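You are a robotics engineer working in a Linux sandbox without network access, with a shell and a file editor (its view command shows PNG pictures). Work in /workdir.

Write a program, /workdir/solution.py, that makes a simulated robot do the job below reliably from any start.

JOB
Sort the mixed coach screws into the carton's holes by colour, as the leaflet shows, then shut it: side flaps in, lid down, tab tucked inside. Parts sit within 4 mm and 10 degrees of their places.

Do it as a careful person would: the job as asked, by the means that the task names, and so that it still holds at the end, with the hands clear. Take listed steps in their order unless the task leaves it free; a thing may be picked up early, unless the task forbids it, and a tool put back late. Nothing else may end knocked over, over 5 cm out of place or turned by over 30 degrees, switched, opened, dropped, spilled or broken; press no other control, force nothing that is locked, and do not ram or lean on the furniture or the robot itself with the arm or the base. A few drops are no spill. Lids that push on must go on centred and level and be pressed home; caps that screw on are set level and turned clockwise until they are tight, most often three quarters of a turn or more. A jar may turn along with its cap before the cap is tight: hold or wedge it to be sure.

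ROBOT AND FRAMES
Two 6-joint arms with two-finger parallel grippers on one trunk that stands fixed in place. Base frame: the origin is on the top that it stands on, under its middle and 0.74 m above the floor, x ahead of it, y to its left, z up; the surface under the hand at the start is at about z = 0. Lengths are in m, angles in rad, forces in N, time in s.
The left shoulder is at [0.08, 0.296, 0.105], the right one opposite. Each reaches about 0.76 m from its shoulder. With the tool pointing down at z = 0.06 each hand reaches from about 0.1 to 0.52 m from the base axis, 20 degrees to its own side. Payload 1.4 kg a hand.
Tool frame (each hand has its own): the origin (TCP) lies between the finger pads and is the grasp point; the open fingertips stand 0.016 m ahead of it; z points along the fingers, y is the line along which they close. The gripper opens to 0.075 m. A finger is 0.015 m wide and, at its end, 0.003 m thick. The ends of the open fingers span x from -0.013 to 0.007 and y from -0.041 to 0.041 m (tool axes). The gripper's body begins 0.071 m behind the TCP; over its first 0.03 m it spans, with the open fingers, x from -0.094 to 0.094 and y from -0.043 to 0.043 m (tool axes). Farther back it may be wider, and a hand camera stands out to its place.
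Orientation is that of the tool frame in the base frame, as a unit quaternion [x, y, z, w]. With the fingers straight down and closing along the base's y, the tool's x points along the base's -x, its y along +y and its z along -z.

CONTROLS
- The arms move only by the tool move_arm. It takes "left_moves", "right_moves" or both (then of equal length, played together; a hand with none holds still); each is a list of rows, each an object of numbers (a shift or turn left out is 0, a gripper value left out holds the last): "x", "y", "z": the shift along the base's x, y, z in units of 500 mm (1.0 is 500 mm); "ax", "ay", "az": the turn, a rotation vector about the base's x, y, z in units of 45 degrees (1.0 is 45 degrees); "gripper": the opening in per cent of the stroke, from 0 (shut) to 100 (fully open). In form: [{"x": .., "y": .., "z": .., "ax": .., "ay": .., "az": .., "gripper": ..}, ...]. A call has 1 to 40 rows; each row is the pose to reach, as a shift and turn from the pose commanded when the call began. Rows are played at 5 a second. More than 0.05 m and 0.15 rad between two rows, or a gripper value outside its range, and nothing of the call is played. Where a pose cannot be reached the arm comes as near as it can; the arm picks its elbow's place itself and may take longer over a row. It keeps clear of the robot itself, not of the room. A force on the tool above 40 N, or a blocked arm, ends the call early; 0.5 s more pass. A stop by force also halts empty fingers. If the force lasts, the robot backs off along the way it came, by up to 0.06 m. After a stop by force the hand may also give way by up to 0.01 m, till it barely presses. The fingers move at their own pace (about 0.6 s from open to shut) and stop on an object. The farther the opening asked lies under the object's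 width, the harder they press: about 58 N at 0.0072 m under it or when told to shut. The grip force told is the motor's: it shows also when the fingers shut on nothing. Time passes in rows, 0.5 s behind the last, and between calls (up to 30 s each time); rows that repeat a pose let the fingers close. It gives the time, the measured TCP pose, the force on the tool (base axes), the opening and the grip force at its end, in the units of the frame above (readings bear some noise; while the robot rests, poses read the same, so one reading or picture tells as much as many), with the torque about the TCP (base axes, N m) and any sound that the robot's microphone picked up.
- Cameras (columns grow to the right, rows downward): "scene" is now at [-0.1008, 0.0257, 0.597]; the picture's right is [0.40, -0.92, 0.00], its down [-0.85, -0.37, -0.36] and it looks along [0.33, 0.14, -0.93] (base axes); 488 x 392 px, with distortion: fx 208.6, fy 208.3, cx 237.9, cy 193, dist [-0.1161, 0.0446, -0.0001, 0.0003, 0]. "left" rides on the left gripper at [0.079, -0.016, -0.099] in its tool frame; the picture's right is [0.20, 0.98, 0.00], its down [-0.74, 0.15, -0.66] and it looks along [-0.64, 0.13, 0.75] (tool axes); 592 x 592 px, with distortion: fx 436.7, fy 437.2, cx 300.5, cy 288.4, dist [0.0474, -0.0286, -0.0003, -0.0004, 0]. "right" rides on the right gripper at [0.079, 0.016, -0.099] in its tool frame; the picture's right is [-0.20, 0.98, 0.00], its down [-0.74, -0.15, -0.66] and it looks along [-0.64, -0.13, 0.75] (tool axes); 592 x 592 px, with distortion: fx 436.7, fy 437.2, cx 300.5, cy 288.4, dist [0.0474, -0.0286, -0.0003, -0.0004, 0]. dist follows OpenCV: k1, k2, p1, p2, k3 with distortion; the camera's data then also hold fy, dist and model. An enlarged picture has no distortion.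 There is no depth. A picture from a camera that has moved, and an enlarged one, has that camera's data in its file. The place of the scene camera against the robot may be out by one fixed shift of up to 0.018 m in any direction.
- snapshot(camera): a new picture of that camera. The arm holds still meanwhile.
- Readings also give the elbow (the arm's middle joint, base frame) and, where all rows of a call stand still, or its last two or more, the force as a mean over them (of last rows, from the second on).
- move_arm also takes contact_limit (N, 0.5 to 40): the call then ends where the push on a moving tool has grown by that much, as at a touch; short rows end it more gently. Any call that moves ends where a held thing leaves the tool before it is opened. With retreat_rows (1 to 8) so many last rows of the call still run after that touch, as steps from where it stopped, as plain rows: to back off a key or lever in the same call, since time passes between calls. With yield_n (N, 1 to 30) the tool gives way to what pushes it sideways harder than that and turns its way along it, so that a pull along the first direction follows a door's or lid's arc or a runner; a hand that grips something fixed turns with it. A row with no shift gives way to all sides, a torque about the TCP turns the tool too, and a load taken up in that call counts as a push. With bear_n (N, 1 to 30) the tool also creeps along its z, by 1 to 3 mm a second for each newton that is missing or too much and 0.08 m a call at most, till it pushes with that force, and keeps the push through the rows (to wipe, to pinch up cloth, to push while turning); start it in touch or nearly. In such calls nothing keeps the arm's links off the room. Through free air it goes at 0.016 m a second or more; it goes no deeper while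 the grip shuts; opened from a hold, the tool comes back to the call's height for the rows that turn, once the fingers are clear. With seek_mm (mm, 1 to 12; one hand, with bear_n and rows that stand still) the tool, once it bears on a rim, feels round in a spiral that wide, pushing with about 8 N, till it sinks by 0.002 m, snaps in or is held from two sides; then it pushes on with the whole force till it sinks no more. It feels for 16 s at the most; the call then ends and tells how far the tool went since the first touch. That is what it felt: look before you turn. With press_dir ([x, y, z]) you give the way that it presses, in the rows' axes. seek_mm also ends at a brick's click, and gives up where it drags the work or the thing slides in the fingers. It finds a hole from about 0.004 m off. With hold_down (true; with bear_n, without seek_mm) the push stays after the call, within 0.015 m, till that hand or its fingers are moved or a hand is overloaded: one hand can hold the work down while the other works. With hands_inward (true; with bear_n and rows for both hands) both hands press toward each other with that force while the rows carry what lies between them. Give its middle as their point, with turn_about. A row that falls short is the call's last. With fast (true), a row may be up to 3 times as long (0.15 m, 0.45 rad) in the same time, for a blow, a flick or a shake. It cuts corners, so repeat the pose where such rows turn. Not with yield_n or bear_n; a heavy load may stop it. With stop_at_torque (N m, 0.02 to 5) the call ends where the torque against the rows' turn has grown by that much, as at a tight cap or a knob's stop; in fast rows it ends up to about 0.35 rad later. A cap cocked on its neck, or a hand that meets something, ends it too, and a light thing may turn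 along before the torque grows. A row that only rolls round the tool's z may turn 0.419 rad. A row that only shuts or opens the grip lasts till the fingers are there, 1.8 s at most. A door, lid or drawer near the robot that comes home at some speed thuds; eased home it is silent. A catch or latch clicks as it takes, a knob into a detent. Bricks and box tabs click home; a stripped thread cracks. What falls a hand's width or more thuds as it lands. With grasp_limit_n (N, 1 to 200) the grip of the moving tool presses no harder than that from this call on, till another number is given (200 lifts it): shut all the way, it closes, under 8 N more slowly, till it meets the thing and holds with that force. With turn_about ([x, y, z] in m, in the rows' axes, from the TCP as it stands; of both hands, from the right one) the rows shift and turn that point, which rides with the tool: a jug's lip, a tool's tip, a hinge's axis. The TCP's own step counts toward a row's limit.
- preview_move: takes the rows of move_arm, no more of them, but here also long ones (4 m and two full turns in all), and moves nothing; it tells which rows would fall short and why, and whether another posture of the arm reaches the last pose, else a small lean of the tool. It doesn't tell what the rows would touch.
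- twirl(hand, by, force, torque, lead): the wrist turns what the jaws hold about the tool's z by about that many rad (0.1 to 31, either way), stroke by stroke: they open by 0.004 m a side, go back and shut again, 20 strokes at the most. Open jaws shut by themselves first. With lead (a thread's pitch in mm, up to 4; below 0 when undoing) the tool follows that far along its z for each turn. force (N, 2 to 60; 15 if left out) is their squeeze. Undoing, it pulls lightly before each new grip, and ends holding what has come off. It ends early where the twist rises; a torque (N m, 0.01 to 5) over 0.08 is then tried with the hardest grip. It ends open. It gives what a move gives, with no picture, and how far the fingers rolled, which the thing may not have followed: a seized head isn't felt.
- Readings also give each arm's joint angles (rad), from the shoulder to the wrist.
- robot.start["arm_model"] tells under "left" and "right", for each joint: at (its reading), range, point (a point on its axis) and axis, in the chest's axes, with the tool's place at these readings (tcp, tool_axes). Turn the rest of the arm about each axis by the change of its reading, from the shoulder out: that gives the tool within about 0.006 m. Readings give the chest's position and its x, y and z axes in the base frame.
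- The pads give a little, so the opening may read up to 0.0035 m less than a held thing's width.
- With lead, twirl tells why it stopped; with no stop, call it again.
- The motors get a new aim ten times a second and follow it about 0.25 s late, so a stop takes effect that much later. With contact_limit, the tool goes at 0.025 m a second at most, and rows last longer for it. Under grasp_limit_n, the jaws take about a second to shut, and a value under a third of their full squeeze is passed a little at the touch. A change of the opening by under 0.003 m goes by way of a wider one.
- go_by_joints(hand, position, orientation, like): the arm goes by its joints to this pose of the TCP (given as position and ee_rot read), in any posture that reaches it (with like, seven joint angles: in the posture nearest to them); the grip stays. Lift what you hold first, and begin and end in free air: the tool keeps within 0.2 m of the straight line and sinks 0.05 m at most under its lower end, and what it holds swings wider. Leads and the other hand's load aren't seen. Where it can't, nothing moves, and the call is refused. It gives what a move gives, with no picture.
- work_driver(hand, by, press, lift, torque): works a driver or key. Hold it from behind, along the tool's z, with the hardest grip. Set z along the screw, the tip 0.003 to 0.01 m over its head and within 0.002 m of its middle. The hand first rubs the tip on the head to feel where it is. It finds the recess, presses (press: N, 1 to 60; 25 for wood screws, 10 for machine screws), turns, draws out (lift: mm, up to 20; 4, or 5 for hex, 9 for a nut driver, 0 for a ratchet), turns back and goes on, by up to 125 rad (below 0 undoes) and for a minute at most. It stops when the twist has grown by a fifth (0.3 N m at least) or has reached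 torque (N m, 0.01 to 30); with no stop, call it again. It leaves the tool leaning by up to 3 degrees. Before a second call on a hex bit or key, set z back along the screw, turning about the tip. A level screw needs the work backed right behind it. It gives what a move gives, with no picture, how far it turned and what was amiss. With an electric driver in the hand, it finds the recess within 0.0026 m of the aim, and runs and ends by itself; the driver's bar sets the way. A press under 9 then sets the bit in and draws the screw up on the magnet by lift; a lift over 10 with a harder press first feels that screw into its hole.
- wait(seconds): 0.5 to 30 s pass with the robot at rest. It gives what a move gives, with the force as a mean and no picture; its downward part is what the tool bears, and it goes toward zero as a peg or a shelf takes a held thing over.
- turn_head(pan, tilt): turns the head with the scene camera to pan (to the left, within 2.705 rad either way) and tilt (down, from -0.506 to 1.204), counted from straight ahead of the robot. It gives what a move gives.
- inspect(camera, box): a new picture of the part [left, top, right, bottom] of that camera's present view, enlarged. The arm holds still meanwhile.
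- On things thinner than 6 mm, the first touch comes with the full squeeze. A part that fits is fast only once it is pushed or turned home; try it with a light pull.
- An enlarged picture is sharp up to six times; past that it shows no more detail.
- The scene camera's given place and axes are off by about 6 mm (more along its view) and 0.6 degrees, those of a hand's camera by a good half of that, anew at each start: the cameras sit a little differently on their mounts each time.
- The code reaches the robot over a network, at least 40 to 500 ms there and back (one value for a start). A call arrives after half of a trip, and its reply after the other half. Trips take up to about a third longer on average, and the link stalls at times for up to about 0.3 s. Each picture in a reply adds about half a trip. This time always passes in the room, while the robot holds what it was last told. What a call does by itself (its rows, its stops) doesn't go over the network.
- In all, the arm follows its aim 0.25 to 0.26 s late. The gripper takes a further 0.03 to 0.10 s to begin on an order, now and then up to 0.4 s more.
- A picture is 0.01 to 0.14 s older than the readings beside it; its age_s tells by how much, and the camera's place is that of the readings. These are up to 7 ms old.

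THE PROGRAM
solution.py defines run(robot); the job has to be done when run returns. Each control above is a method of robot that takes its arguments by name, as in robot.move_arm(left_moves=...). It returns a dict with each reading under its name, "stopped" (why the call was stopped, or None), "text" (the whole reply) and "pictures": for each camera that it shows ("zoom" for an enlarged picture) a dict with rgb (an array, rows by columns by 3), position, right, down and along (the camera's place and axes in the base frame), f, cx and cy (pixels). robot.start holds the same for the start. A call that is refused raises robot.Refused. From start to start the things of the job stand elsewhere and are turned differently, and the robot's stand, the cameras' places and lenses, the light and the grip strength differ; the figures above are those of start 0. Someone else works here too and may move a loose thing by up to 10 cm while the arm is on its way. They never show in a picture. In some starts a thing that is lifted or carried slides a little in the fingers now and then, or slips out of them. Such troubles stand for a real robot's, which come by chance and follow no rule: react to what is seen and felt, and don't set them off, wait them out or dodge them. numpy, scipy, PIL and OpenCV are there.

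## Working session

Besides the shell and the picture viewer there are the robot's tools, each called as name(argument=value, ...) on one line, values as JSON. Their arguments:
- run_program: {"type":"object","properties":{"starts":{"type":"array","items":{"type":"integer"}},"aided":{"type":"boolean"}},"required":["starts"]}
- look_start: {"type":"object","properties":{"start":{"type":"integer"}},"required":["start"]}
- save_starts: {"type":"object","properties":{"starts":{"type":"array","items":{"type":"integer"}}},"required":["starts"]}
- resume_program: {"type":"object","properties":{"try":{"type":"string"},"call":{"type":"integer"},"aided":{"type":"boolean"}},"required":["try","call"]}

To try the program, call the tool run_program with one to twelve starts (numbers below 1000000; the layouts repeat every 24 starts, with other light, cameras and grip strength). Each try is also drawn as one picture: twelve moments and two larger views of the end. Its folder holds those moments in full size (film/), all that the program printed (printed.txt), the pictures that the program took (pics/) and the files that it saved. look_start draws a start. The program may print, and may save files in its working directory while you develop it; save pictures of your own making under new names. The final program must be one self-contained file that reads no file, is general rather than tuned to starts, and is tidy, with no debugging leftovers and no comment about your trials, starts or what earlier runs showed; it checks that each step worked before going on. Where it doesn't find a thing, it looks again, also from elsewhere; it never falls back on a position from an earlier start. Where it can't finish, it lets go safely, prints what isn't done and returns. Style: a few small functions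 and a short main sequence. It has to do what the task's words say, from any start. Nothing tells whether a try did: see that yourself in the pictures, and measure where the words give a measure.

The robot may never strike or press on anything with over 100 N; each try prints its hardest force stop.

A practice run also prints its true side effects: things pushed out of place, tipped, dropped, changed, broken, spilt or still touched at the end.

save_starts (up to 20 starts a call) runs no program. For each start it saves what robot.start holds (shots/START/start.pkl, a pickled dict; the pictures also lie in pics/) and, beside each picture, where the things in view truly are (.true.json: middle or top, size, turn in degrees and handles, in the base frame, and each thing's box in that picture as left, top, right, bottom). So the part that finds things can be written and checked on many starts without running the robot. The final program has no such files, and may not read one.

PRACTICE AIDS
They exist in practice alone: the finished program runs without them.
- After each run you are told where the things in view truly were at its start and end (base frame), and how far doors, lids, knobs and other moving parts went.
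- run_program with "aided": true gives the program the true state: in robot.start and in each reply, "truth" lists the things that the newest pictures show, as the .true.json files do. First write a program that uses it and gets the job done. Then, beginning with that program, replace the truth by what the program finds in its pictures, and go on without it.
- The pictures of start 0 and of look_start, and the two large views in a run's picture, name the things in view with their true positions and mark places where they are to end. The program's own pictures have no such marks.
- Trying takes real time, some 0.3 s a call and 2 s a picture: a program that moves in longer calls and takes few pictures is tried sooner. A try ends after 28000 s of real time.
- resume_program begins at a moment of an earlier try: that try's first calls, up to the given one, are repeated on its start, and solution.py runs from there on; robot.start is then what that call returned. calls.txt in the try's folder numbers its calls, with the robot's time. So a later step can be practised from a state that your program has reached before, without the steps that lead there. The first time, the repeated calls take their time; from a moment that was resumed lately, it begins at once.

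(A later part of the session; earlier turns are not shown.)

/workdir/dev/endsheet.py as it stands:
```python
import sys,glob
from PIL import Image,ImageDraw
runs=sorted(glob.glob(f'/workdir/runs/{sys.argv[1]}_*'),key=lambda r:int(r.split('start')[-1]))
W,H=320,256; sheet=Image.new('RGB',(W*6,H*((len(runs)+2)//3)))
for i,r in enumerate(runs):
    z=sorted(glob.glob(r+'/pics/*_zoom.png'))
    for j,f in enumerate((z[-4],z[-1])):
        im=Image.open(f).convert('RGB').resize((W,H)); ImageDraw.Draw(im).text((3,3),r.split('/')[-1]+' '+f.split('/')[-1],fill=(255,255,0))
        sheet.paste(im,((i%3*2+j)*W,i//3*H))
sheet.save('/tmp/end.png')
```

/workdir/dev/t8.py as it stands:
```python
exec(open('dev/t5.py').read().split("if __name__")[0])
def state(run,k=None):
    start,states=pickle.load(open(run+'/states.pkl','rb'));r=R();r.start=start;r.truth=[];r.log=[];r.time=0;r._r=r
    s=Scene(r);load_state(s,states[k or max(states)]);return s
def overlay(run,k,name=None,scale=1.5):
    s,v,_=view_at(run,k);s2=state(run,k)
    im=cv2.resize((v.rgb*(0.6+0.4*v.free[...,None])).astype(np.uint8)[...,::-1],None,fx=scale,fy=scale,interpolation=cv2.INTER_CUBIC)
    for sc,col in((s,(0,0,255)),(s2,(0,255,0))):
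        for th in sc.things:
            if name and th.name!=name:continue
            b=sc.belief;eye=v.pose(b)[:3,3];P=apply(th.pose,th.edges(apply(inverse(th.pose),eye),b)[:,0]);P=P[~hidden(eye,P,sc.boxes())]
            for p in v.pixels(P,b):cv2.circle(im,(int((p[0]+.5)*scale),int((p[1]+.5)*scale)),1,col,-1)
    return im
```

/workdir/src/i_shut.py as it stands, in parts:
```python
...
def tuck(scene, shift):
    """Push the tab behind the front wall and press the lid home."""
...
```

run_program(starts=[79,80,81,82,83,84,85,86,87,88,89,90])

```text
start 79: the program ran to its end; ended at 509 s after 246 calls; force stops 0; side effects: none; picture: runs/046_start79/film.png
truly, at the start (base frame, m): coach screw carton middle [0.213, 0.132, 0.028], turned -84.0 degrees; yellow coach screw middle [0.228, 0.312, 0.029], turned -85.0 degrees; yellow coach screw middle [0.171, -0.152, 0.029], turned -118.0 degrees; yellow coach screw middle [0.238, -0.131, 0.029], turned -118.0 degrees; black coach screw middle [0.178, 0.308, 0.029], turned -85.0 degrees; black coach screw middle [0.215, -0.175, 0.029], turned -118.0 degrees; zinc coach screw middle [0.224, 0.362, 0.029], turned -85.0 degrees; zinc coach screw middle [0.194, -0.108, 0.029], turned -118.0 degrees; leaflet middle [0.413, 0.343, 0.133], turned -90.0 degrees; left coach screw carton flap middle [0.204, 0.217, 0.069], turned to 132.0 degrees (shut 0.0, open 200.0); coach screw carton tab middle [0.309, 0.141, 0.132], turned to 36.0 degrees (shut 5.0, open 100.0); screw block middle [0.201, 0.335, 0.014], turned -85.0 degrees; coach screw carton lid middle [0.284, 0.139, 0.092], turned to 128.0 degrees (shut 0.0, open 200.0); screw block middle [0.204, -0.142, 0.014], turned -118.0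 degrees; right coach screw carton flap middle [0.221, 0.045, 0.068], turned to 138.0 degrees (shut 0.0, open 200.0)
truly, at the end (base frame, m): coach screw carton middle [0.217, 0.131, 0.028], turned -83.0 degrees; yellow coach screw middle [0.195, 0.145, 0.027], turned -23.0 degrees; yellow coach screw middle [0.235, 0.151, 0.027], turned -23.0 degrees; black coach screw middle [0.199, 0.112, 0.027], turned -83.0 degrees; black coach screw middle [0.239, 0.117, 0.027], turned -24.0 degrees; zinc coach screw middle [0.242, 0.084, 0.027], turned 157.0 degrees; zinc coach screw middle [0.203, 0.078, 0.027], turned -24.0 degrees; leaflet middle [0.413, 0.343, 0.133], turned -90.0 degrees; screw block middle [0.2, 0.335, 0.014], turned -85.0 degrees; left coach screw carton flap middle [0.21, 0.189, 0.057], turned to 1.5 degrees (shut 0.0, open 200.0); screw block middle [0.204, -0.142, 0.014], turned -118.0 degrees; coach screw carton lid middle [0.219, 0.132, 0.059], turned to 0.0 degrees (shut 0.0, open 200.0); coach screw carton tab middle [0.176, 0.126, 0.052], turned to 5.8 degrees (shut 5.0, open 100.0)
truly, parts that move: left coach screw carton flap turns from 0 (shut) to 200 (open) degrees: 132 at the start, -0 to 132.1 on the way, 1.5 at the end; coach screw carton tab turns from 5 (shut) to 100 (open) degrees: 36 at the start, -10.3 to 36 on the way, 5.8 at the end; coach screw carton lid turns from 0 (shut) to 200 (open) degrees: 128 at the start, -0 to 129.1 on the way, 0 at the end; right coach screw carton flap turns from 0 (shut) to 200 (open) degrees: 138 at the start, -0 to 138.1 on the way, 1.5 at the end
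The screws are sorted and the carton is shut.

start 80: the program ran to its end; ended at 527 s after 265 calls; force stops 0; side effects: none; picture: runs/046_start80/film.png
truly, at the start (base frame, m): coach screw carton middle [0.146, 0.111, 0.028], turned -96.0 degrees; yellow coach screw middle [0.217, 0.345, 0.029], turned -123.0 degrees; yellow coach screw middle [0.231, 0.276, 0.029], turned -123.0 degrees; yellow coach screw middle [0.149, -0.074, 0.029], turned -121.0 degrees; yellow coach screw middle [0.218, -0.058, 0.029], turned -121.0 degrees; black coach screw middle [0.19, 0.303, 0.029], turned -123.0 degrees; black coach screw middle [0.192, -0.1, 0.029], turned -121.0 degrees; zinc coach screw middle [0.259, 0.317, 0.029], turned -123.0 degrees; zinc coach screw middle [0.175, -0.032, 0.029], turned -121.0 degrees; screw block middle [0.224, 0.31, 0.014], turned -123.0 degrees; leaflet middle [0.434, 0.383, 0.133], turned -90.0 degrees; left coach screw carton flap middle [0.154, 0.197, 0.069], turned to 132.0 degrees (shut 0.0, open 200.0); coach screw carton tab middle [0.242, 0.101, 0.132], turned to 36.0 degrees (shut 5.0, open 100.0); coach screw carton lid middle [0.217, 0.104, 0.092], turned to 128.0 degrees (shut 0.0, open 200.0); right coach screw carton flap middle [0.137, 0.024, 0.068], turned to 138.0 degrees (shut 0.0, open 200.0); screw block middle [0.184, -0.066, 0.014], turned -121.0 degrees
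truly, at the end (base frame, m): coach screw carton middle [0.151, 0.112, 0.028], turned -95.0 degrees; yellow coach screw middle [0.176, 0.161, 0.027], turned -94.0 degrees; yellow coach screw middle [0.136, 0.164, 0.027], turned 85.0 degrees; yellow coach screw middle [0.173, 0.127, 0.027], turned 145.0 degrees; yellow coach screw middle [0.133, 0.13, 0.027], turned 26.0 degrees; black coach screw middle [0.131, 0.097, 0.027], turned 146.0 degrees; black coach screw middle [0.17, 0.093, 0.027], turned -34.0 degrees; zinc coach screw middle [0.167, 0.059, 0.027], turned -155.0 degrees; zinc coach screw middle [0.128, 0.063, 0.027], turned -154.0 degrees; leaflet middle [0.434, 0.383, 0.133], turned -90.0 degrees; screw block middle [0.224, 0.31, 0.014], turned -123.0 degrees; left coach screw carton flap middle [0.156, 0.17, 0.057], turned to 1.5 degrees (shut 0.0, open 200.0); coach screw carton lid middle [0.153, 0.112, 0.059], turned to 0.0 degrees (shut 0.0, open 200.0)
truly, parts that move: left coach screw carton flap turns from 0 (shut) to 200 (open) degrees: 132 at the start, -0 to 132.1 on the way, 1.5 at the end; coach screw carton tab turns from 5 (shut) to 100 (open) degrees: 36 at the start, 1.3 to 36 on the way, 5.8 at the end; coach screw carton lid turns from 0 (shut) to 200 (open) degrees: 128 at the start, -0 to 129.5 on the way, 0 at the end; right coach screw carton flap turns from 0 (shut) to 200 (open) degrees: 138 at the start, -0 to 138.1 on the way, 1.5 at the end
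The screws are sorted and the carton is shut.

start 81: the program ran to its end; ended at 296 s after 118 calls; force stops 0; side effects: none; picture: runs/046_start81/film.png
truly, at the start (base frame, m): coach screw carton middle [0.16, 0.153, 0.028], turned -110.0 degrees; yellow coach screw middle [0.215, 0.398, 0.029], turned -112.0 degrees; yellow coach screw middle [0.242, 0.332, 0.029], turned -112.0 degrees; yellow coach screw middle [0.169, -0.171, 0.029], turned -57.0 degrees; yellow coach screw middle [0.183, -0.102, 0.029], turned -57.0 degrees; black coach screw middle [0.195, 0.352, 0.029], turned -112.0 degrees; black coach screw middle [0.211, -0.144, 0.029], turned -57.0 degrees; zinc coach screw middle [0.261, 0.379, 0.029], turned -112.0 degrees; zinc coach screw middle [0.141, -0.129, 0.029], turned -57.0 degrees; left coach screw carton flap middle [0.19, 0.234, 0.069], turned to 132.0 degrees (shut 0.0, open 200.0); screw block middle [0.228, 0.365, 0.014], turned -112.0 degrees; leaflet middle [0.434, 0.436, 0.133], turned -91.0 degrees; coach screw carton tab middle [0.251, 0.12, 0.132], turned to 36.0 degrees (shut 5.0, open 100.0); coach screw carton lid middle [0.228, 0.128, 0.092], turned to 128.0 degrees (shut 0.0, open 200.0); right coach screw carton flap middle [0.13, 0.071, 0.068], turned to 138.0 degrees (shut 0.0, open 200.0); screw block middle [0.176, -0.136, 0.014], turned -57.0 degrees
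truly, at the end (base frame, m): coach screw carton middle [0.16, 0.153, 0.028], turned -110.0 degrees; yellow coach screw middle [0.192, 0.198, 0.033], turned 102.0 degrees; yellow coach screw middle [0.242, 0.332, 0.029], turned -112.0 degrees; yellow coach screw middle [0.169, -0.171, 0.029], turned -57.0 degrees; yellow coach screw middle [0.183, -0.102, 0.029], turned -57.0 degrees; black coach screw middle [0.195, 0.352, 0.029], turned -112.0 degrees; black coach screw middle [0.211, -0.144, 0.029], turned -57.0 degrees; zinc coach screw middle [0.261, 0.379, 0.029], turned -112.0 degrees; zinc coach screw middle [0.141, -0.129, 0.029], turned -57.0 degrees; leaflet middle [0.434, 0.436, 0.133], turned -91.0 degrees; left coach screw carton flap middle [0.19, 0.234, 0.069], turned to 132.0 degrees (shut 0.0, open 200.0); coach screw carton tab middle [0.251, 0.119, 0.132], turned to 36.0 degrees (shut 5.0, open 100.0); screw block middle [0.228, 0.365, 0.014], turned -112.0 degrees; coach screw carton lid middle [0.228, 0.128, 0.091], turned to 128.1 degrees (shut 0.0, open 200.0); screw block middle [0.176, -0.136, 0.014], turned -57.0 degrees
truly, parts that move: left coach screw carton flap turns from 0 (shut) to 200 (open) degrees: 132 at the start, 132 to 132 on the way, 132 at the end; coach screw carton tab turns from 5 (shut) to 100 (open) degrees: 36 at the start, 36 to 36 on the way, 36 at the end; coach screw carton lid turns from 0 (shut) to 200 (open) degrees: 128 at the start, 128 to 128.1 on the way, 128.1 at the end; right coach screw carton flap turns from 0 (shut) to 200 (open) degrees: 138 at the start, 138 to 138 on the way, 138 at the end
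Looking things over again: the screw slipped out of the fingers.
Looking things over again: a move ended early: stopped in row 1 (left hand): the held thing left the tool; the commanded pose is now the measured one.
Looking things over again: not every screw is to be seen.
Looking things over again: not every screw is to be seen.
Looking things over again: not every screw is to be seen.
Looking things over again: not every screw is to be seen.
Looking things over again: not every screw is to be seen.
Looking things over again: not every screw is to be seen.
Looking things over again: not every screw is to be seen.
Looking things over again: not every screw is to be seen.
Not done: the carton is not shut. Screws still to sort: yellow, yellow, yellow, yellow, black, black, zinc, zinc.

start 82: the program ran to its end; ended at 469 s after 258 calls; force stops 0; side effects: none; picture: runs/046_start82/film.png
truly, at the start (base frame, m): coach screw carton middle [0.187, 0.148, 0.028], turned -87.0 degrees; yellow coach screw middle [0.215, 0.359, 0.029], turned -81.0 degrees; yellow coach screw middle [0.266, -0.111, 0.029], turned -100.0 degrees; yellow coach screw middle [0.323, -0.07, 0.029], turned -100.0 degrees; black coach screw middle [0.315, -0.12, 0.029], turned -100.0 degrees; zinc coach screw middle [0.274, -0.062, 0.029], turned -100.0 degrees; coach screw carton tab middle [0.284, 0.154, 0.132], turned to 36.0 degrees (shut 5.0, open 100.0); left coach screw carton flap middle [0.183, 0.234, 0.069], turned to 132.0 degrees (shut 0.0, open 200.0); coach screw carton lid middle [0.259, 0.152, 0.092], turned to 128.0 degrees (shut 0.0, open 200.0); leaflet middle [0.43, 0.428, 0.133], turned -91.0 degrees; screw block middle [0.186, 0.379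, 0.014], turned -81.0 degrees; screw block middle [0.295, -0.091, 0.014], turned -100.0 degrees; right coach screw carton flap middle [0.192, 0.061, 0.068], turned to 138.0 degrees (shut 0.0, open 200.0)
truly, at the end (base frame, m): coach screw carton middle [0.192, 0.15, 0.028], turned -85.0 degrees; yellow coach screw middle [0.171, 0.166, 0.027], turned -25.0 degrees; yellow coach screw middle [0.211, 0.169, 0.027], turned -25.0 degrees; black coach screw middle [0.173, 0.131, 0.027], turned 155.0 degrees; black coach screw middle [0.213, 0.135, 0.027], turned -25.0 degrees; zinc coach screw middle [0.176, 0.097, 0.027], turned -84.0 degrees; zinc coach screw middle [0.217, 0.101, 0.027], turned -24.0 degrees; leaflet middle [0.43, 0.428, 0.133], turned -91.0 degrees; left coach screw carton flap middle [0.187, 0.208, 0.057], turned to 1.5 degrees (shut 0.0, open 200.0); screw block middle [0.186, 0.379, 0.014], turned -81.0 degrees; coach screw carton lid middle [0.194, 0.15, 0.059], turned to 0.0 degrees (shut 0.0, open 200.0); screw block middle [0.294, -0.091, 0.014], turned -100.0 degrees; coach screw carton tab middle [0.151, 0.146, 0.052], turned to 5.8 degrees (shut 5.0, open 100.0); right coach screw carton flap middle [0.197, 0.092, 0.057], turned to 1.5 degrees (shut 0.0, open 200.0)
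truly, parts that move: coach screw carton tab turns from 5 (shut) to 100 (open) degrees: 36 at the start, -15 to 36 on the way, 5.8 at the end; left coach screw carton flap turns from 0 (shut) to 200 (open) degrees: 132 at the start, -0 to 132.1 on the way, 1.5 at the end; coach screw carton lid turns from 0 (shut) to 200 (open) degrees: 128 at the start, -0 to 129.5 on the way, 0 at the end; right coach screw carton flap turns from 0 (shut) to 200 (open) degrees: 138 at the start, -0 to 138.1 on the way, 1.5 at the end
The screws are sorted and the carton is shut.

start 83: the program ran to its end; ended at 478 s after 264 calls; force stops 0; side effects: none; picture: runs/046_start83/film.png
truly, at the start (base frame, m): coach screw carton middle [0.148, 0.041, 0.028], turned -91.0 degrees; yellow coach screw middle [0.21, 0.322, 0.029], turned -94.0 degrees; yellow coach screw middle [0.256, 0.268, 0.029], turned -94.0 degrees; yellow coach screw middle [0.187, -0.233, 0.029], turned -78.0 degrees; yellow coach screw middle [0.225, -0.173, 0.029], turned -78.0 degrees; black coach screw middle [0.206, 0.272, 0.029], turned -94.0 degrees; black coach screw middle [0.236, -0.222, 0.029], turned -78.0 degrees; zinc coach screw middle [0.26, 0.318, 0.029], turned -94.0 degrees; zinc coach screw middle [0.177, -0.184, 0.029], turned -78.0 degrees; screw block middle [0.233, 0.295, 0.014], turned -94.0 degrees; leaflet middle [0.445, 0.265, 0.133], turned -90.0 degrees; screw block middle [0.206, -0.203, 0.014], turned -78.0 degrees; left coach screw carton flap middle [0.149, 0.127, 0.069], turned to 132.0 degrees (shut 0.0, open 200.0); coach screw carton tab middle [0.244, 0.04, 0.132], turned to 36.0 degrees (shut 5.0, open 100.0); coach screw carton lid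 middle [0.22, 0.041, 0.092], turned to 128.0 degrees (shut 0.0, open 200.0); right coach screw carton flap middle [0.147, -0.046, 0.068], turned to 138.0 degrees (shut 0.0, open 200.0)
truly, at the end (base frame, m): coach screw carton middle [0.156, 0.043, 0.028], turned -90.0 degrees; yellow coach screw middle [0.176, 0.094, 0.027], turned 151.0 degrees; yellow coach screw middle [0.136, 0.094, 0.027], turned -149.0 degrees; yellow coach screw middle [0.135, 0.059, 0.027], turned -29.0 degrees; yellow coach screw middle [0.176, 0.06, 0.027], turned -30.0 degrees; black coach screw middle [0.176, 0.025, 0.027], turned -90.0 degrees; black coach screw middle [0.136, 0.026, 0.027], turned -29.0 degrees; zinc coach screw middle [0.177, -0.009, 0.027], turned -150.0 degrees; zinc coach screw middle [0.136, -0.009, 0.027], turned -30.0 degrees; leaflet middle [0.445, 0.265, 0.133], turned -90.0 degrees; screw block middle [0.232, 0.295, 0.014], turned -94.0 degrees; screw block middle [0.206, -0.203, 0.014], turned -78.0 degrees
truly, parts that move: left coach screw carton flap turns from 0 (shut) to 200 (open) degrees: 132 at the start, -0 to 132.1 on the way, 1.5 at the end; coach screw carton tab turns from 5 (shut) to 100 (open) degrees: 36 at the start, -11.9 to 36 on the way, 5.8 at the end; coach screw carton lid turns from 0 (shut) to 200 (open) degrees: 128 at the start, -0 to 129.5 on the way, 0 at the end; right coach screw carton flap turns from 0 (shut) to 200 (open) degrees: 138 at the start, -0 to 138.1 on the way, 1.5 at the end
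The screws are sorted and the carton is shut.

start 84: the program ran to its end; ended at 613 s after 265 calls; force stops 0; side effects: none; picture: runs/046_start84/film.png
truly, at the start (base frame, m): coach screw carton middle [0.137, 0.065, 0.028], turned -98.0 degrees; yellow coach screw middle [0.205, 0.379, 0.029], turned -107.0 degrees; yellow coach screw middle [0.237, 0.316, 0.029], turned -107.0 degrees; yellow coach screw middle [0.216, -0.262, 0.029], turned -58.0 degrees; yellow coach screw middle [0.231, -0.193, 0.029], turned -58.0 degrees; black coach screw middle [0.19, 0.331, 0.029], turned -107.0 degrees; black coach screw middle [0.258, -0.235, 0.029], turned -58.0 degrees; zinc coach screw middle [0.252, 0.364, 0.029], turned -107.0 degrees; zinc coach screw middle [0.189, -0.22, 0.029], turned -58.0 degrees; leaflet middle [0.437, 0.269, 0.133], turned -86.0 degrees; screw block middle [0.221, 0.347, 0.014], turned -107.0 degrees; screw block middle [0.223, -0.228, 0.014], turned -58.0 degrees; left coach screw carton flap middle [0.148, 0.151, 0.069], turned to 132.0 degrees (shut 0.0, open 200.0); coach screw carton tab middle [0.232, 0.053, 0.132], turned to 36.0 degrees (shut 5.0, open 100.0); coach screw carton lid middle [0.208, 0.056, 0.092], turned to 128.0 degrees (shut 0.0, open 200.0); right coach screw carton flap middle [0.125, -0.021, 0.068], turned to 138.0 degrees (shut 0.0, open 200.0)
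truly, at the end (base frame, m): coach screw carton middle [0.143, 0.071, 0.028], turned -96.0 degrees; yellow coach screw middle [0.128, 0.124, 0.027], turned 144.0 degrees; yellow coach screw middle [0.168, 0.12, 0.027], turned -156.0 degrees; yellow coach screw middle [0.124, 0.091, 0.027], turned 85.0 degrees; yellow coach screw middle [0.165, 0.086, 0.027], turned 24.0 degrees; black coach screw middle [0.121, 0.056, 0.027], turned 144.0 degrees; black coach screw middle [0.161, 0.052, 0.027], turned 23.0 degrees; zinc coach screw middle [0.157, 0.017, 0.027], turned -156.0 degrees; zinc coach screw middle [0.118, 0.023, 0.027], turned -96.0 degrees; leaflet middle [0.437, 0.269, 0.133], turned -86.0 degrees; screw block middle [0.221, 0.347, 0.014], turned -107.0 degrees; screw block middle [0.223, -0.228, 0.014], turned -58.0 degrees; left coach screw carton flap middle [0.149, 0.129, 0.057], turned to 1.5 degrees (shut 0.0, open 200.0)
truly, parts that move: left coach screw carton flap turns from 0 (shut) to 200 (open) degrees: 132 at the start, -0 to 132.1 on the way, 1.5 at the end; coach screw carton tab turns from 5 (shut) to 100 (open) degrees: 36 at the start, -11.6 to 36 on the way, 5.8 at the end; coach screw carton lid turns from 0 (shut) to 200 (open) degrees: 128 at the start, -0 to 130.1 on the way, 0 at the end; right coach screw carton flap turns from 0 (shut) to 200 (open) degrees: 138 at the start, -0 to 138.1 on the way, 1.5 at the end
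The screws are sorted and the carton is shut.

start 85: the program ran to its end; ended at 576 s after 255 calls; force stops 0; side effects: none; picture: runs/046_start85/film.png
truly, at the start (base frame, m): coach screw carton middle [0.167, 0.109, 0.028], turned -95.0 degrees; yellow coach screw middle [0.292, 0.389, 0.029], turned -85.0 degrees; yellow coach screw middle [0.116, -0.137, 0.029], turned -112.0 degrees; yellow coach screw middle [0.181, -0.109, 0.029], turned -112.0 degrees; black coach screw middle [0.242, 0.384, 0.029], turned -85.0 degrees; black coach screw middle [0.162, -0.156, 0.029], turned -112.0 degrees; zinc coach screw middle [0.288, 0.438, 0.029], turned -85.0 degrees; zinc coach screw middle [0.135, -0.091, 0.029], turned -112.0 degrees; screw block middle [0.265, 0.411, 0.014], turned -85.0 degrees; left coach screw carton flap middle [0.174, 0.195, 0.069], turned to 132.0 degrees (shut 0.0, open 200.0); leaflet middle [0.45, 0.407, 0.133], turned -90.0 degrees; coach screw carton tab middle [0.263, 0.101, 0.132], turned to 36.0 degrees (shut 5.0, open 100.0); coach screw carton lid middle [0.239, 0.103, 0.092], turned to 128.0 degrees (shut 0.0, open 200.0); right coach screw carton flap middle [0.161, 0.022, 0.068], turned to 138.0 degrees (shut 0.0, open 200.0); screw block middle [0.149, -0.123, 0.014], turned -112.0 degrees
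truly, at the end (base frame, m): coach screw carton middle [0.172, 0.11, 0.028], turned -94.0 degrees; yellow coach screw middle [0.156, 0.163, 0.027], turned 146.0 degrees; yellow coach screw middle [0.196, 0.16, 0.027], turned -94.0 degrees; yellow coach screw middle [0.154, 0.129, 0.027], turned 148.0 degrees; yellow coach screw middle [0.194, 0.126, 0.027], turned -34.0 degrees; black coach screw middle [0.151, 0.094, 0.027], turned -154.0 degrees; black coach screw middle [0.192, 0.092, 0.027], turned -35.0 degrees; zinc coach screw middle [0.189, 0.058, 0.027], turned -154.0 degrees; zinc coach screw middle [0.149, 0.061, 0.027], turned 146.0 degrees; leaflet middle [0.45, 0.407, 0.133], turned -90.0 degrees; screw block middle [0.264, 0.411, 0.014], turned -85.0 degrees; left coach screw carton flap middle [0.177, 0.169, 0.057], turned to 1.5 degrees (shut 0.0, open 200.0); coach screw carton lid middle [0.174, 0.11, 0.059], turned to 0.0 degrees (shut 0.0, open 200.0); screw block middle [0.149, -0.123, 0.014], turned -112.0 degrees; coach screw carton tab middle [0.131, 0.113, 0.052], turned to 5.8 degrees (shut 5.0, open 100.0)
truly, parts that move: left coach screw carton flap turns from 0 (shut) to 200 (open) degrees: 132 at the start, -0 to 132.1 on the way, 1.5 at the end; coach screw carton tab turns from 5 (shut) to 100 (open) degrees: 36 at the start, -10.1 to 36 on the way, 5.8 at the end; coach screw carton lid turns from 0 (shut) to 200 (open) degrees: 128 at the start, -0 to 129.8 on the way, 0 at the end; right coach screw carton flap turns from 0 (shut) to 200 (open) degrees: 138 at the start, -0 to 138.2 on the way, 1.5 at the end
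The screws are sorted and the carton is shut.

start 86: the program ran to its end; ended at 492 s after 260 calls; force stops 0; side effects: none; picture: runs/046_start86/film.png
truly, at the start (base frame, m): coach screw carton middle [0.124, 0.098, 0.028], turned -73.0 degrees; yellow coach screw middle [0.231, 0.326, 0.029], turned -114.0 degrees; yellow coach screw middle [0.256, 0.26, 0.029], turned -114.0 degrees; yellow coach screw middle [0.121, -0.112, 0.029], turned -94.0 degrees; yellow coach screw middle [0.175, -0.065, 0.029], turned -94.0 degrees; black coach screw middle [0.21, 0.28, 0.029], turned -114.0 degrees; black coach screw middle [0.171, -0.115, 0.029], turned -94.0 degrees; zinc coach screw middle [0.276, 0.305, 0.029], turned -114.0 degrees; zinc coach screw middle [0.125, -0.062, 0.029], turned -94.0 degrees; screw block middle [0.243, 0.293, 0.014], turned -114.0 degrees; leaflet middle [0.451, 0.341, 0.133], turned -90.0 degrees; coach screw carton tab middle [0.216, 0.126, 0.132], turned to 36.0 degrees (shut 5.0, open 100.0); coach screw carton lid middle [0.192, 0.119, 0.092], turned to 128.0 degrees (shut 0.0, open 200.0); left coach screw carton flap middle [0.098, 0.18, 0.069], turned to 132.0 degrees (shut 0.0, open 200.0); right coach screw carton flap middle [0.149, 0.014, 0.068], turned to 138.0 degrees (shut 0.0, open 200.0); screw block middle [0.148, -0.089, 0.014], turned -94.0 degrees
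truly, at the end (base frame, m): coach screw carton middle [0.134, 0.106, 0.028], turned -69.0 degrees; yellow coach screw middle [0.147, 0.129, 0.027], turned -10.0 degrees; yellow coach screw middle [0.109, 0.115, 0.027], turned 50.0 degrees; black coach screw middle [0.121, 0.083, 0.027], turned 112.0 degrees; black coach screw middle [0.159, 0.098, 0.027], turned -11.0 degrees; zinc coach screw middle [0.134, 0.051, 0.027], turned 173.0 degrees; zinc coach screw middle [0.171, 0.066, 0.027], turned -130.0 degrees; leaflet middle [0.451, 0.341, 0.133], turned -90.0 degrees; screw block middle [0.243, 0.293, 0.014], turned -114.0 degrees; left coach screw carton flap middle [0.114, 0.161, 0.057], turned to 1.5 degrees (shut 0.0, open 200.0); coach screw carton lid middle [0.136, 0.107, 0.059], turned to 0.0 degrees (shut 0.0, open 200.0)
truly, parts that move: coach screw carton tab turns from 5 (shut) to 100 (open) degrees: 36 at the start, -14.8 to 36 on the way, 5.8 at the end; coach screw carton lid turns from 0 (shut) to 200 (open) degrees: 128 at the start, -0 to 129.5 on the way, 0 at the end; left coach screw carton flap turns from 0 (shut) to 200 (open) degrees: 132 at the start, -0 to 132.1 on the way, 1.5 at the end; right coach screw carton flap turns from 0 (shut) to 200 (open) degrees: 138 at the start, -0 to 138.1 on the way, 1.5 at the end
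The screws are sorted and the carton is shut.

start 87: the program ran to its end; ended at 506 s after 269 calls; force stops 0; side effects: none; picture: runs/046_start87/film.png
truly, at the start (base frame, m): coach screw carton middle [0.178, 0.154, 0.028], turned -82.0 degrees; yellow coach screw middle [0.146, 0.476, 0.029], turned -98.0 degrees; yellow coach screw middle [0.188, 0.419, 0.029], turned -98.0 degrees; yellow coach screw middle [0.239, -0.072, 0.029], turned -72.0 degrees; yellow coach screw middle [0.271, -0.009, 0.029], turned -72.0 degrees; black coach screw middle [0.139, 0.426, 0.029], turned -98.0 degrees; black coach screw middle [0.286, -0.056, 0.029], turned -72.0 degrees; zinc coach screw middle [0.196, 0.469, 0.029], turned -98.0 degrees; zinc coach screw middle [0.223, -0.024, 0.029], turned -72.0 degrees; screw block middle [0.167, 0.448, 0.014], turned -98.0 degrees; leaflet middle [0.361, 0.335, 0.133], turned -94.0 degrees; left coach screw carton flap middle [0.165, 0.239, 0.069], turned to 132.0 degrees (shut 0.0, open 200.0); screw block middle [0.255, -0.04, 0.014], turned -72.0 degrees; coach screw carton lid middle [0.25, 0.164, 0.091], turned to 129.3 degrees (shut 0.0, open 200.0); coach screw carton tab middle [0.274, 0.168, 0.131], turned to 31.6 degrees (shut 5.0, open 100.0); right coach screw carton flap middle [0.19, 0.067, 0.068], turned to 138.0 degrees (shut 0.0, open 200.0)
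truly, at the end (base frame, m): coach screw carton middle [0.185, 0.157, 0.028], turned -80.0 degrees; yellow coach screw middle [0.202, 0.177, 0.027], turned -21.0 degrees; yellow coach screw middle [0.163, 0.17, 0.027], turned -19.0 degrees; black coach screw middle [0.168, 0.137, 0.027], turned 160.0 degrees; black coach screw middle [0.208, 0.143, 0.027], turned -21.0 degrees; zinc coach screw middle [0.214, 0.11, 0.027], turned -140.0 degrees; zinc coach screw middle [0.174, 0.104, 0.027], turned -18.0 degrees; leaflet middle [0.361, 0.335, 0.133], turned -94.0 degrees; left coach screw carton flap middle [0.175, 0.214, 0.057], turned to 1.5 degrees (shut 0.0, open 200.0); screw block middle [0.167, 0.447, 0.014], turned -98.0 degrees; coach screw carton lid middle [0.187, 0.157, 0.059], turned to 0.0 degrees (shut 0.0, open 200.0); coach screw carton tab middle [0.144, 0.15, 0.052], turned to 5.8 degrees (shut 5.0, open 100.0); right coach screw carton flap middle [0.195, 0.1, 0.057], turned to 1.5 degrees (shut 0.0, open 200.0); screw block middle [0.254, -0.041, 0.014], turned -72.0 degrees
truly, parts that move: left coach screw carton flap turns from 0 (shut) to 200 (open) degrees: 132 at the start, -0 to 132.1 on the way, 1.5 at the end; coach screw carton lid turns from 0 (shut) to 200 (open) degrees: 129.3 at the start, -0 to 132 on the way, 0 at the end; coach screw carton tab turns from 5 (shut) to 100 (open) degrees: 31.6 at the start, -14.3 to 33.1 on the way, 5.8 at the end; right coach screw carton flap turns from 0 (shut) to 200 (open) degrees: 138 at the start, -0 to 138.1 on the way, 1.5 at the end
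The screws are sorted and the carton is shut.

start 88: the program ran to its end; ended at 564 s after 282 calls; force stops 0; side effects: none; picture: runs/046_start88/film.png
truly, at the start (base frame, m): coach screw carton middle [0.2, 0.159, 0.028], turned -112.0 degrees; yellow coach screw middle [0.113, 0.461, 0.029], turned -59.0 degrees; yellow coach screw middle [0.181, 0.444, 0.029], turned -59.0 degrees; yellow coach screw middle [0.154, -0.15, 0.029], turned -105.0 degrees; yellow coach screw middle [0.215, -0.114, 0.029], turned -105.0 degrees; black coach screw middle [0.202, -0.162, 0.029], turned -105.0 degrees; zinc coach screw middle [0.156, 0.487, 0.029], turned -59.0 degrees; zinc coach screw middle [0.167, -0.101, 0.029], turned -105.0 degrees; screw block middle [0.147, 0.452, 0.014], turned -59.0 degrees; screw block middle [0.184, -0.132, 0.014], turned -105.0 degrees; leaflet middle [0.415, 0.398, 0.133], turned -88.0 degrees; left coach screw carton flap middle [0.232, 0.239, 0.069], turned to 132.0 degrees (shut 0.0, open 200.0); coach screw carton tab middle [0.289, 0.123, 0.132], turned to 36.0 degrees (shut 5.0, open 100.0); right coach screw carton flap middle [0.167, 0.078, 0.068], turned to 138.0 degrees (shut 0.0, open 200.0); coach screw carton lid middle [0.267, 0.132, 0.092], turned to 128.0 degrees (shut 0.0, open 200.0)
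truly, at the end (base frame, m): coach screw carton middle [0.209, 0.157, 0.028], turned -111.0 degrees; yellow coach screw middle [0.246, 0.198, 0.027], turned -111.0 degrees; yellow coach screw middle [0.208, 0.212, 0.027], turned -111.0 degrees; yellow coach screw middle [0.196, 0.18, 0.027], turned 9.0 degrees; yellow coach screw middle [0.233, 0.166, 0.027], turned 9.0 degrees; black coach screw middle [0.184, 0.148, 0.027], turned -171.0 degrees; black coach screw middle [0.222, 0.134, 0.027], turned 9.0 degrees; zinc coach screw middle [0.209, 0.102, 0.027], turned -173.0 degrees; zinc coach screw middle [0.172, 0.116, 0.027], turned 9.0 degrees; leaflet middle [0.415, 0.398, 0.133], turned -88.0 degrees; left coach screw carton flap middle [0.229, 0.212, 0.057], turned to 1.5 degrees (shut 0.0, open 200.0); coach screw carton lid middle [0.21, 0.156, 0.059], turned to 0.0 degrees (shut 0.0, open 200.0); screw block middle [0.147, 0.452, 0.014], turned -59.0 degrees; coach screw carton tab middle [0.17, 0.171, 0.052], turned to 5.8 degrees (shut 5.0, open 100.0); screw block middle [0.184, -0.132, 0.014], turned -105.0 degrees; right coach screw carton flap middle [0.188, 0.102, 0.057], turned to 1.5 degrees (shut 0.0, open 200.0)
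truly, parts that move: left coach screw carton flap turns from 0 (shut) to 200 (open) degrees: 132 at the start, -0 to 132.1 on the way, 1.5 at the end; coach screw carton tab turns from 5 (shut) to 100 (open) degrees: 36 at the start, -14 to 43.2 on the way, 5.8 at the end; right coach screw carton flap turns from 0 (shut) to 200 (open) degrees: 138 at the start, -0 to 138.1 on the way, 1.5 at the end; coach screw carton lid turns from 0 (shut) to 200 (open) degrees: 128 at the start, -0 to 129.6 on the way, 0 at the end
Looking things over again: the lid is not home.
The screws are sorted and the carton is shut.

start 89: the program ran to its end; ended at 507 s after 258 calls; force stops 0; side effects: none; picture: runs/046_start89/film.png
truly, at the start (base frame, m): coach screw carton middle [0.146, 0.102, 0.028], turned -102.0 degrees; yellow coach screw middle [0.199, 0.351, 0.029], turned -91.0 degrees; yellow coach screw middle [0.13, -0.137, 0.029], turned -121.0 degrees; yellow coach screw middle [0.199, -0.12, 0.029], turned -121.0 degrees; black coach screw middle [0.173, -0.163, 0.029], turned -121.0 degrees; zinc coach screw middle [0.2, 0.401, 0.029], turned -91.0 degrees; zinc coach screw middle [0.156, -0.094, 0.029], turned -121.0 degrees; screw block middle [0.174, 0.377, 0.014], turned -91.0 degrees; leaflet middle [0.371, 0.344, 0.133], turned -84.0 degrees; left coach screw carton flap middle [0.163, 0.186, 0.069], turned to 132.0 degrees (shut 0.0, open 200.0); screw block middle [0.165, -0.129, 0.014], turned -121.0 degrees; coach screw carton lid middle [0.216, 0.087, 0.092], turned to 128.0 degrees (shut 0.0, open 200.0); coach screw carton tab middle [0.24, 0.082, 0.132], turned to 36.0 degrees (shut 5.0, open 100.0); right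 coach screw carton flap middle [0.128, 0.017, 0.068], turned to 138.0 degrees (shut 0.0, open 200.0)
truly, at the end (base frame, m): coach screw carton middle [0.149, 0.102, 0.028], turned -100.0 degrees; yellow coach screw middle [0.138, 0.156, 0.027], turned -100.0 degrees; yellow coach screw middle [0.178, 0.148, 0.027], turned -160.0 degrees; yellow coach screw middle [0.132, 0.122, 0.027], turned -160.0 degrees; yellow coach screw middle [0.171, 0.116, 0.027], turned -41.0 degrees; black coach screw middle [0.126, 0.088, 0.027], turned 139.0 degrees; black coach screw middle [0.165, 0.082, 0.027], turned -40.0 degrees; zinc coach screw middle [0.16, 0.048, 0.027], turned -161.0 degrees; zinc coach screw middle [0.12, 0.055, 0.027], turned -160.0 degrees; leaflet middle [0.371, 0.344, 0.133], turned -84.0 degrees; screw block middle [0.174, 0.376, 0.014], turned -91.0 degrees; left coach screw carton flap middle [0.159, 0.159, 0.057], turned to 1.5 degrees (shut 0.0, open 200.0); screw block middle [0.164, -0.129, 0.014], turned -121.0 degrees
truly, parts that move: left coach screw carton flap turns from 0 (shut) to 200 (open) degrees: 132 at the start, -0 to 132.1 on the way, 1.5 at the end; coach screw carton lid turns from 0 (shut) to 200 (open) degrees: 128 at the start, -0 to 130.6 on the way, 0 at the end; coach screw carton tab turns from 5 (shut) to 100 (open) degrees: 36 at the start, -4.5 to 36 on the way, 5.8 at the end; right coach screw carton flap turns from 0 (shut) to 200 (open) degrees: 138 at the start, -0 to 138.1 on the way, 1.5 at the end
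The screws are sorted and the carton is shut.

start 90: the program ran to its end; ended at 495 s after 272 calls; force stops 0; side effects: none; picture: runs/046_start90/film.png
truly, at the start (base frame, m): coach screw carton middle [0.181, 0.177, 0.028], turned -109.0 degrees; yellow coach screw middle [0.134, 0.465, 0.029], turned -55.0 degrees; yellow coach screw middle [0.204, 0.453, 0.029], turned -55.0 degrees; yellow coach screw middle [0.099, -0.098, 0.029], turned -87.0 degrees; yellow coach screw middle [0.146, -0.046, 0.029], turned -87.0 degrees; black coach screw middle [0.163, 0.424, 0.029], turned -55.0 degrees; black coach screw middle [0.149, -0.095, 0.029], turned -87.0 degrees; zinc coach screw middle [0.096, -0.048, 0.029], turned -87.0 degrees; screw block middle [0.169, 0.459, 0.014], turned -55.0 degrees; leaflet middle [0.402, 0.465, 0.133], turned -96.0 degrees; left coach screw carton flap middle [0.209, 0.258, 0.069], turned to 132.0 degrees (shut 0.0, open 200.0); screw block middle [0.122, -0.072, 0.014], turned -87.0 degrees; coach screw carton lid middle [0.249, 0.153, 0.092], turned to 128.0 degrees (shut 0.0, open 200.0)
truly, at the end (base frame, m): coach screw carton middle [0.186, 0.177, 0.028], turned -110.0 degrees; yellow coach screw middle [0.223, 0.218, 0.027], turned -170.0 degrees; yellow coach screw middle [0.185, 0.232, 0.027], turned -170.0 degrees; yellow coach screw middle [0.211, 0.185, 0.027], turned 9.0 degrees; yellow coach screw middle [0.173, 0.199, 0.027], turned -50.0 degrees; black coach screw middle [0.162, 0.168, 0.027], turned -169.0 degrees; black coach screw middle [0.2, 0.154, 0.027], turned 9.0 degrees; zinc coach screw middle [0.188, 0.122, 0.027], turned -170.0 degrees; zinc coach screw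 middle [0.151, 0.135, 0.027], turned -50.0 degrees; leaflet middle [0.402, 0.465, 0.133], turned -96.0 degrees; left coach screw carton flap middle [0.206, 0.231, 0.057], turned to 1.5 degrees (shut 0.0, open 200.0); coach screw carton lid middle [0.188, 0.176, 0.059], turned to 0.0 degrees (shut 0.0, open 200.0); screw block middle [0.168, 0.458, 0.014], turned -55.0 degrees; coach screw carton tab middle [0.147, 0.19, 0.052], turned to 5.8 degrees (shut 5.0, open 100.0); right coach screw carton flap middle [0.166, 0.122, 0.057], turned to 1.5 degrees (shut 0.0, open 200.0)
truly, parts that move: left coach screw carton flap turns from 0 (shut) to 200 (open) degrees: 132 at the start, -0 to 132.1 on the way, 1.5 at the end; coach screw carton lid turns from 0 (shut) to 200 (open) degrees: 128 at the start, -0 to 129.3 on the way, 0 at the end; coach screw carton tab turns from 5 (shut) to 100 (open) degrees: 36 at the start, -10.3 to 36 on the way, 5.8 at the end; right coach screw carton flap turns from 0 (shut) to 200 (open) degrees: 138 at the start, -0 to 138.1 on the way, 1.5 at the end
The screws are sorted and the carton is shut.
```

```bash
cd /workdir
sed -n 25,46p runs/046_start81/calls.txt | cut -c1-220; ls runs/046_start81/pics | head -40 | tr '\n' ' '; cat dev/zs.py; python3 dev/endsheet.py 046
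```

```text
25 60.0 s snapshot
26 65.2 s move_arm
27 68.5 s move_arm
28 68.9 s snapshot
29 71.5 s move_arm
30 71.9 s snapshot
31 74.8 s move_arm
32 75.9 s move_arm
33 77.1 s move_arm
34 78.2 s move_arm
35 79.4 s move_arm
36 80.9 s move_arm
37 83.7 s move_arm
38 87.3 s move_arm
39 87.7 s snapshot
40 90.3 s move_arm
41 91.6 s move_arm
42 96.2 s move_arm
43 98.4 s move_arm
44 100.0 s turn_head
45 100.4 s snapshot
46 103.1 s inspect
000_left.json 000_left.png 000_right.json 000_right.png 000_scene.json 000_scene.png 002_left.json 002_left.png 005_left.json 005_left.png 006_right.json 006_right.png 008_right.json 008_right.png 012_scene.json 012_scene.png 013_zoom.json 013_zoom.png 014_zoom.json 014_zoom.png 016_zoom.json 016_zoom.png 017_zoom.json 017_zoom.png 019_zoom.json 019_zoom.png 020_zoom.json 020_zoom.png 023_right.json 023_right.png 025_right.json 025_right.png 029_left.json 029_left.png 032_left.json 032_left.png 036_left.json 036_left.png 039_left.json 039_left.png # montage of pictures by call number: zs.py run:call ...
exec(open('dev/t8.py').read())
from PIL import Image
ims=[]
for a in sys.argv[1:]:
    run,k=a.split(':');run=glob.glob('runs/'+run+'*')[0]
    _,log=pickle.load(open(run+'/log.pkl','rb'));_,st=pickle.load(open(run+'/states.pkl','rb'));k=int(k)-min(st)
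    while not log[k-1][2].get('pictures'):k-=1
    ims.append(cv2.resize(list(log[k-1][2]['pictures'].values())[0]['rgb'],(488,392)))
while len(ims)%3:ims.append(ims[0]*0)
Image.fromarray(np.vstack([np.hstack(ims[i:i+3]) for i in range(0,len(ims),3)])).save('/tmp/a.png')
```

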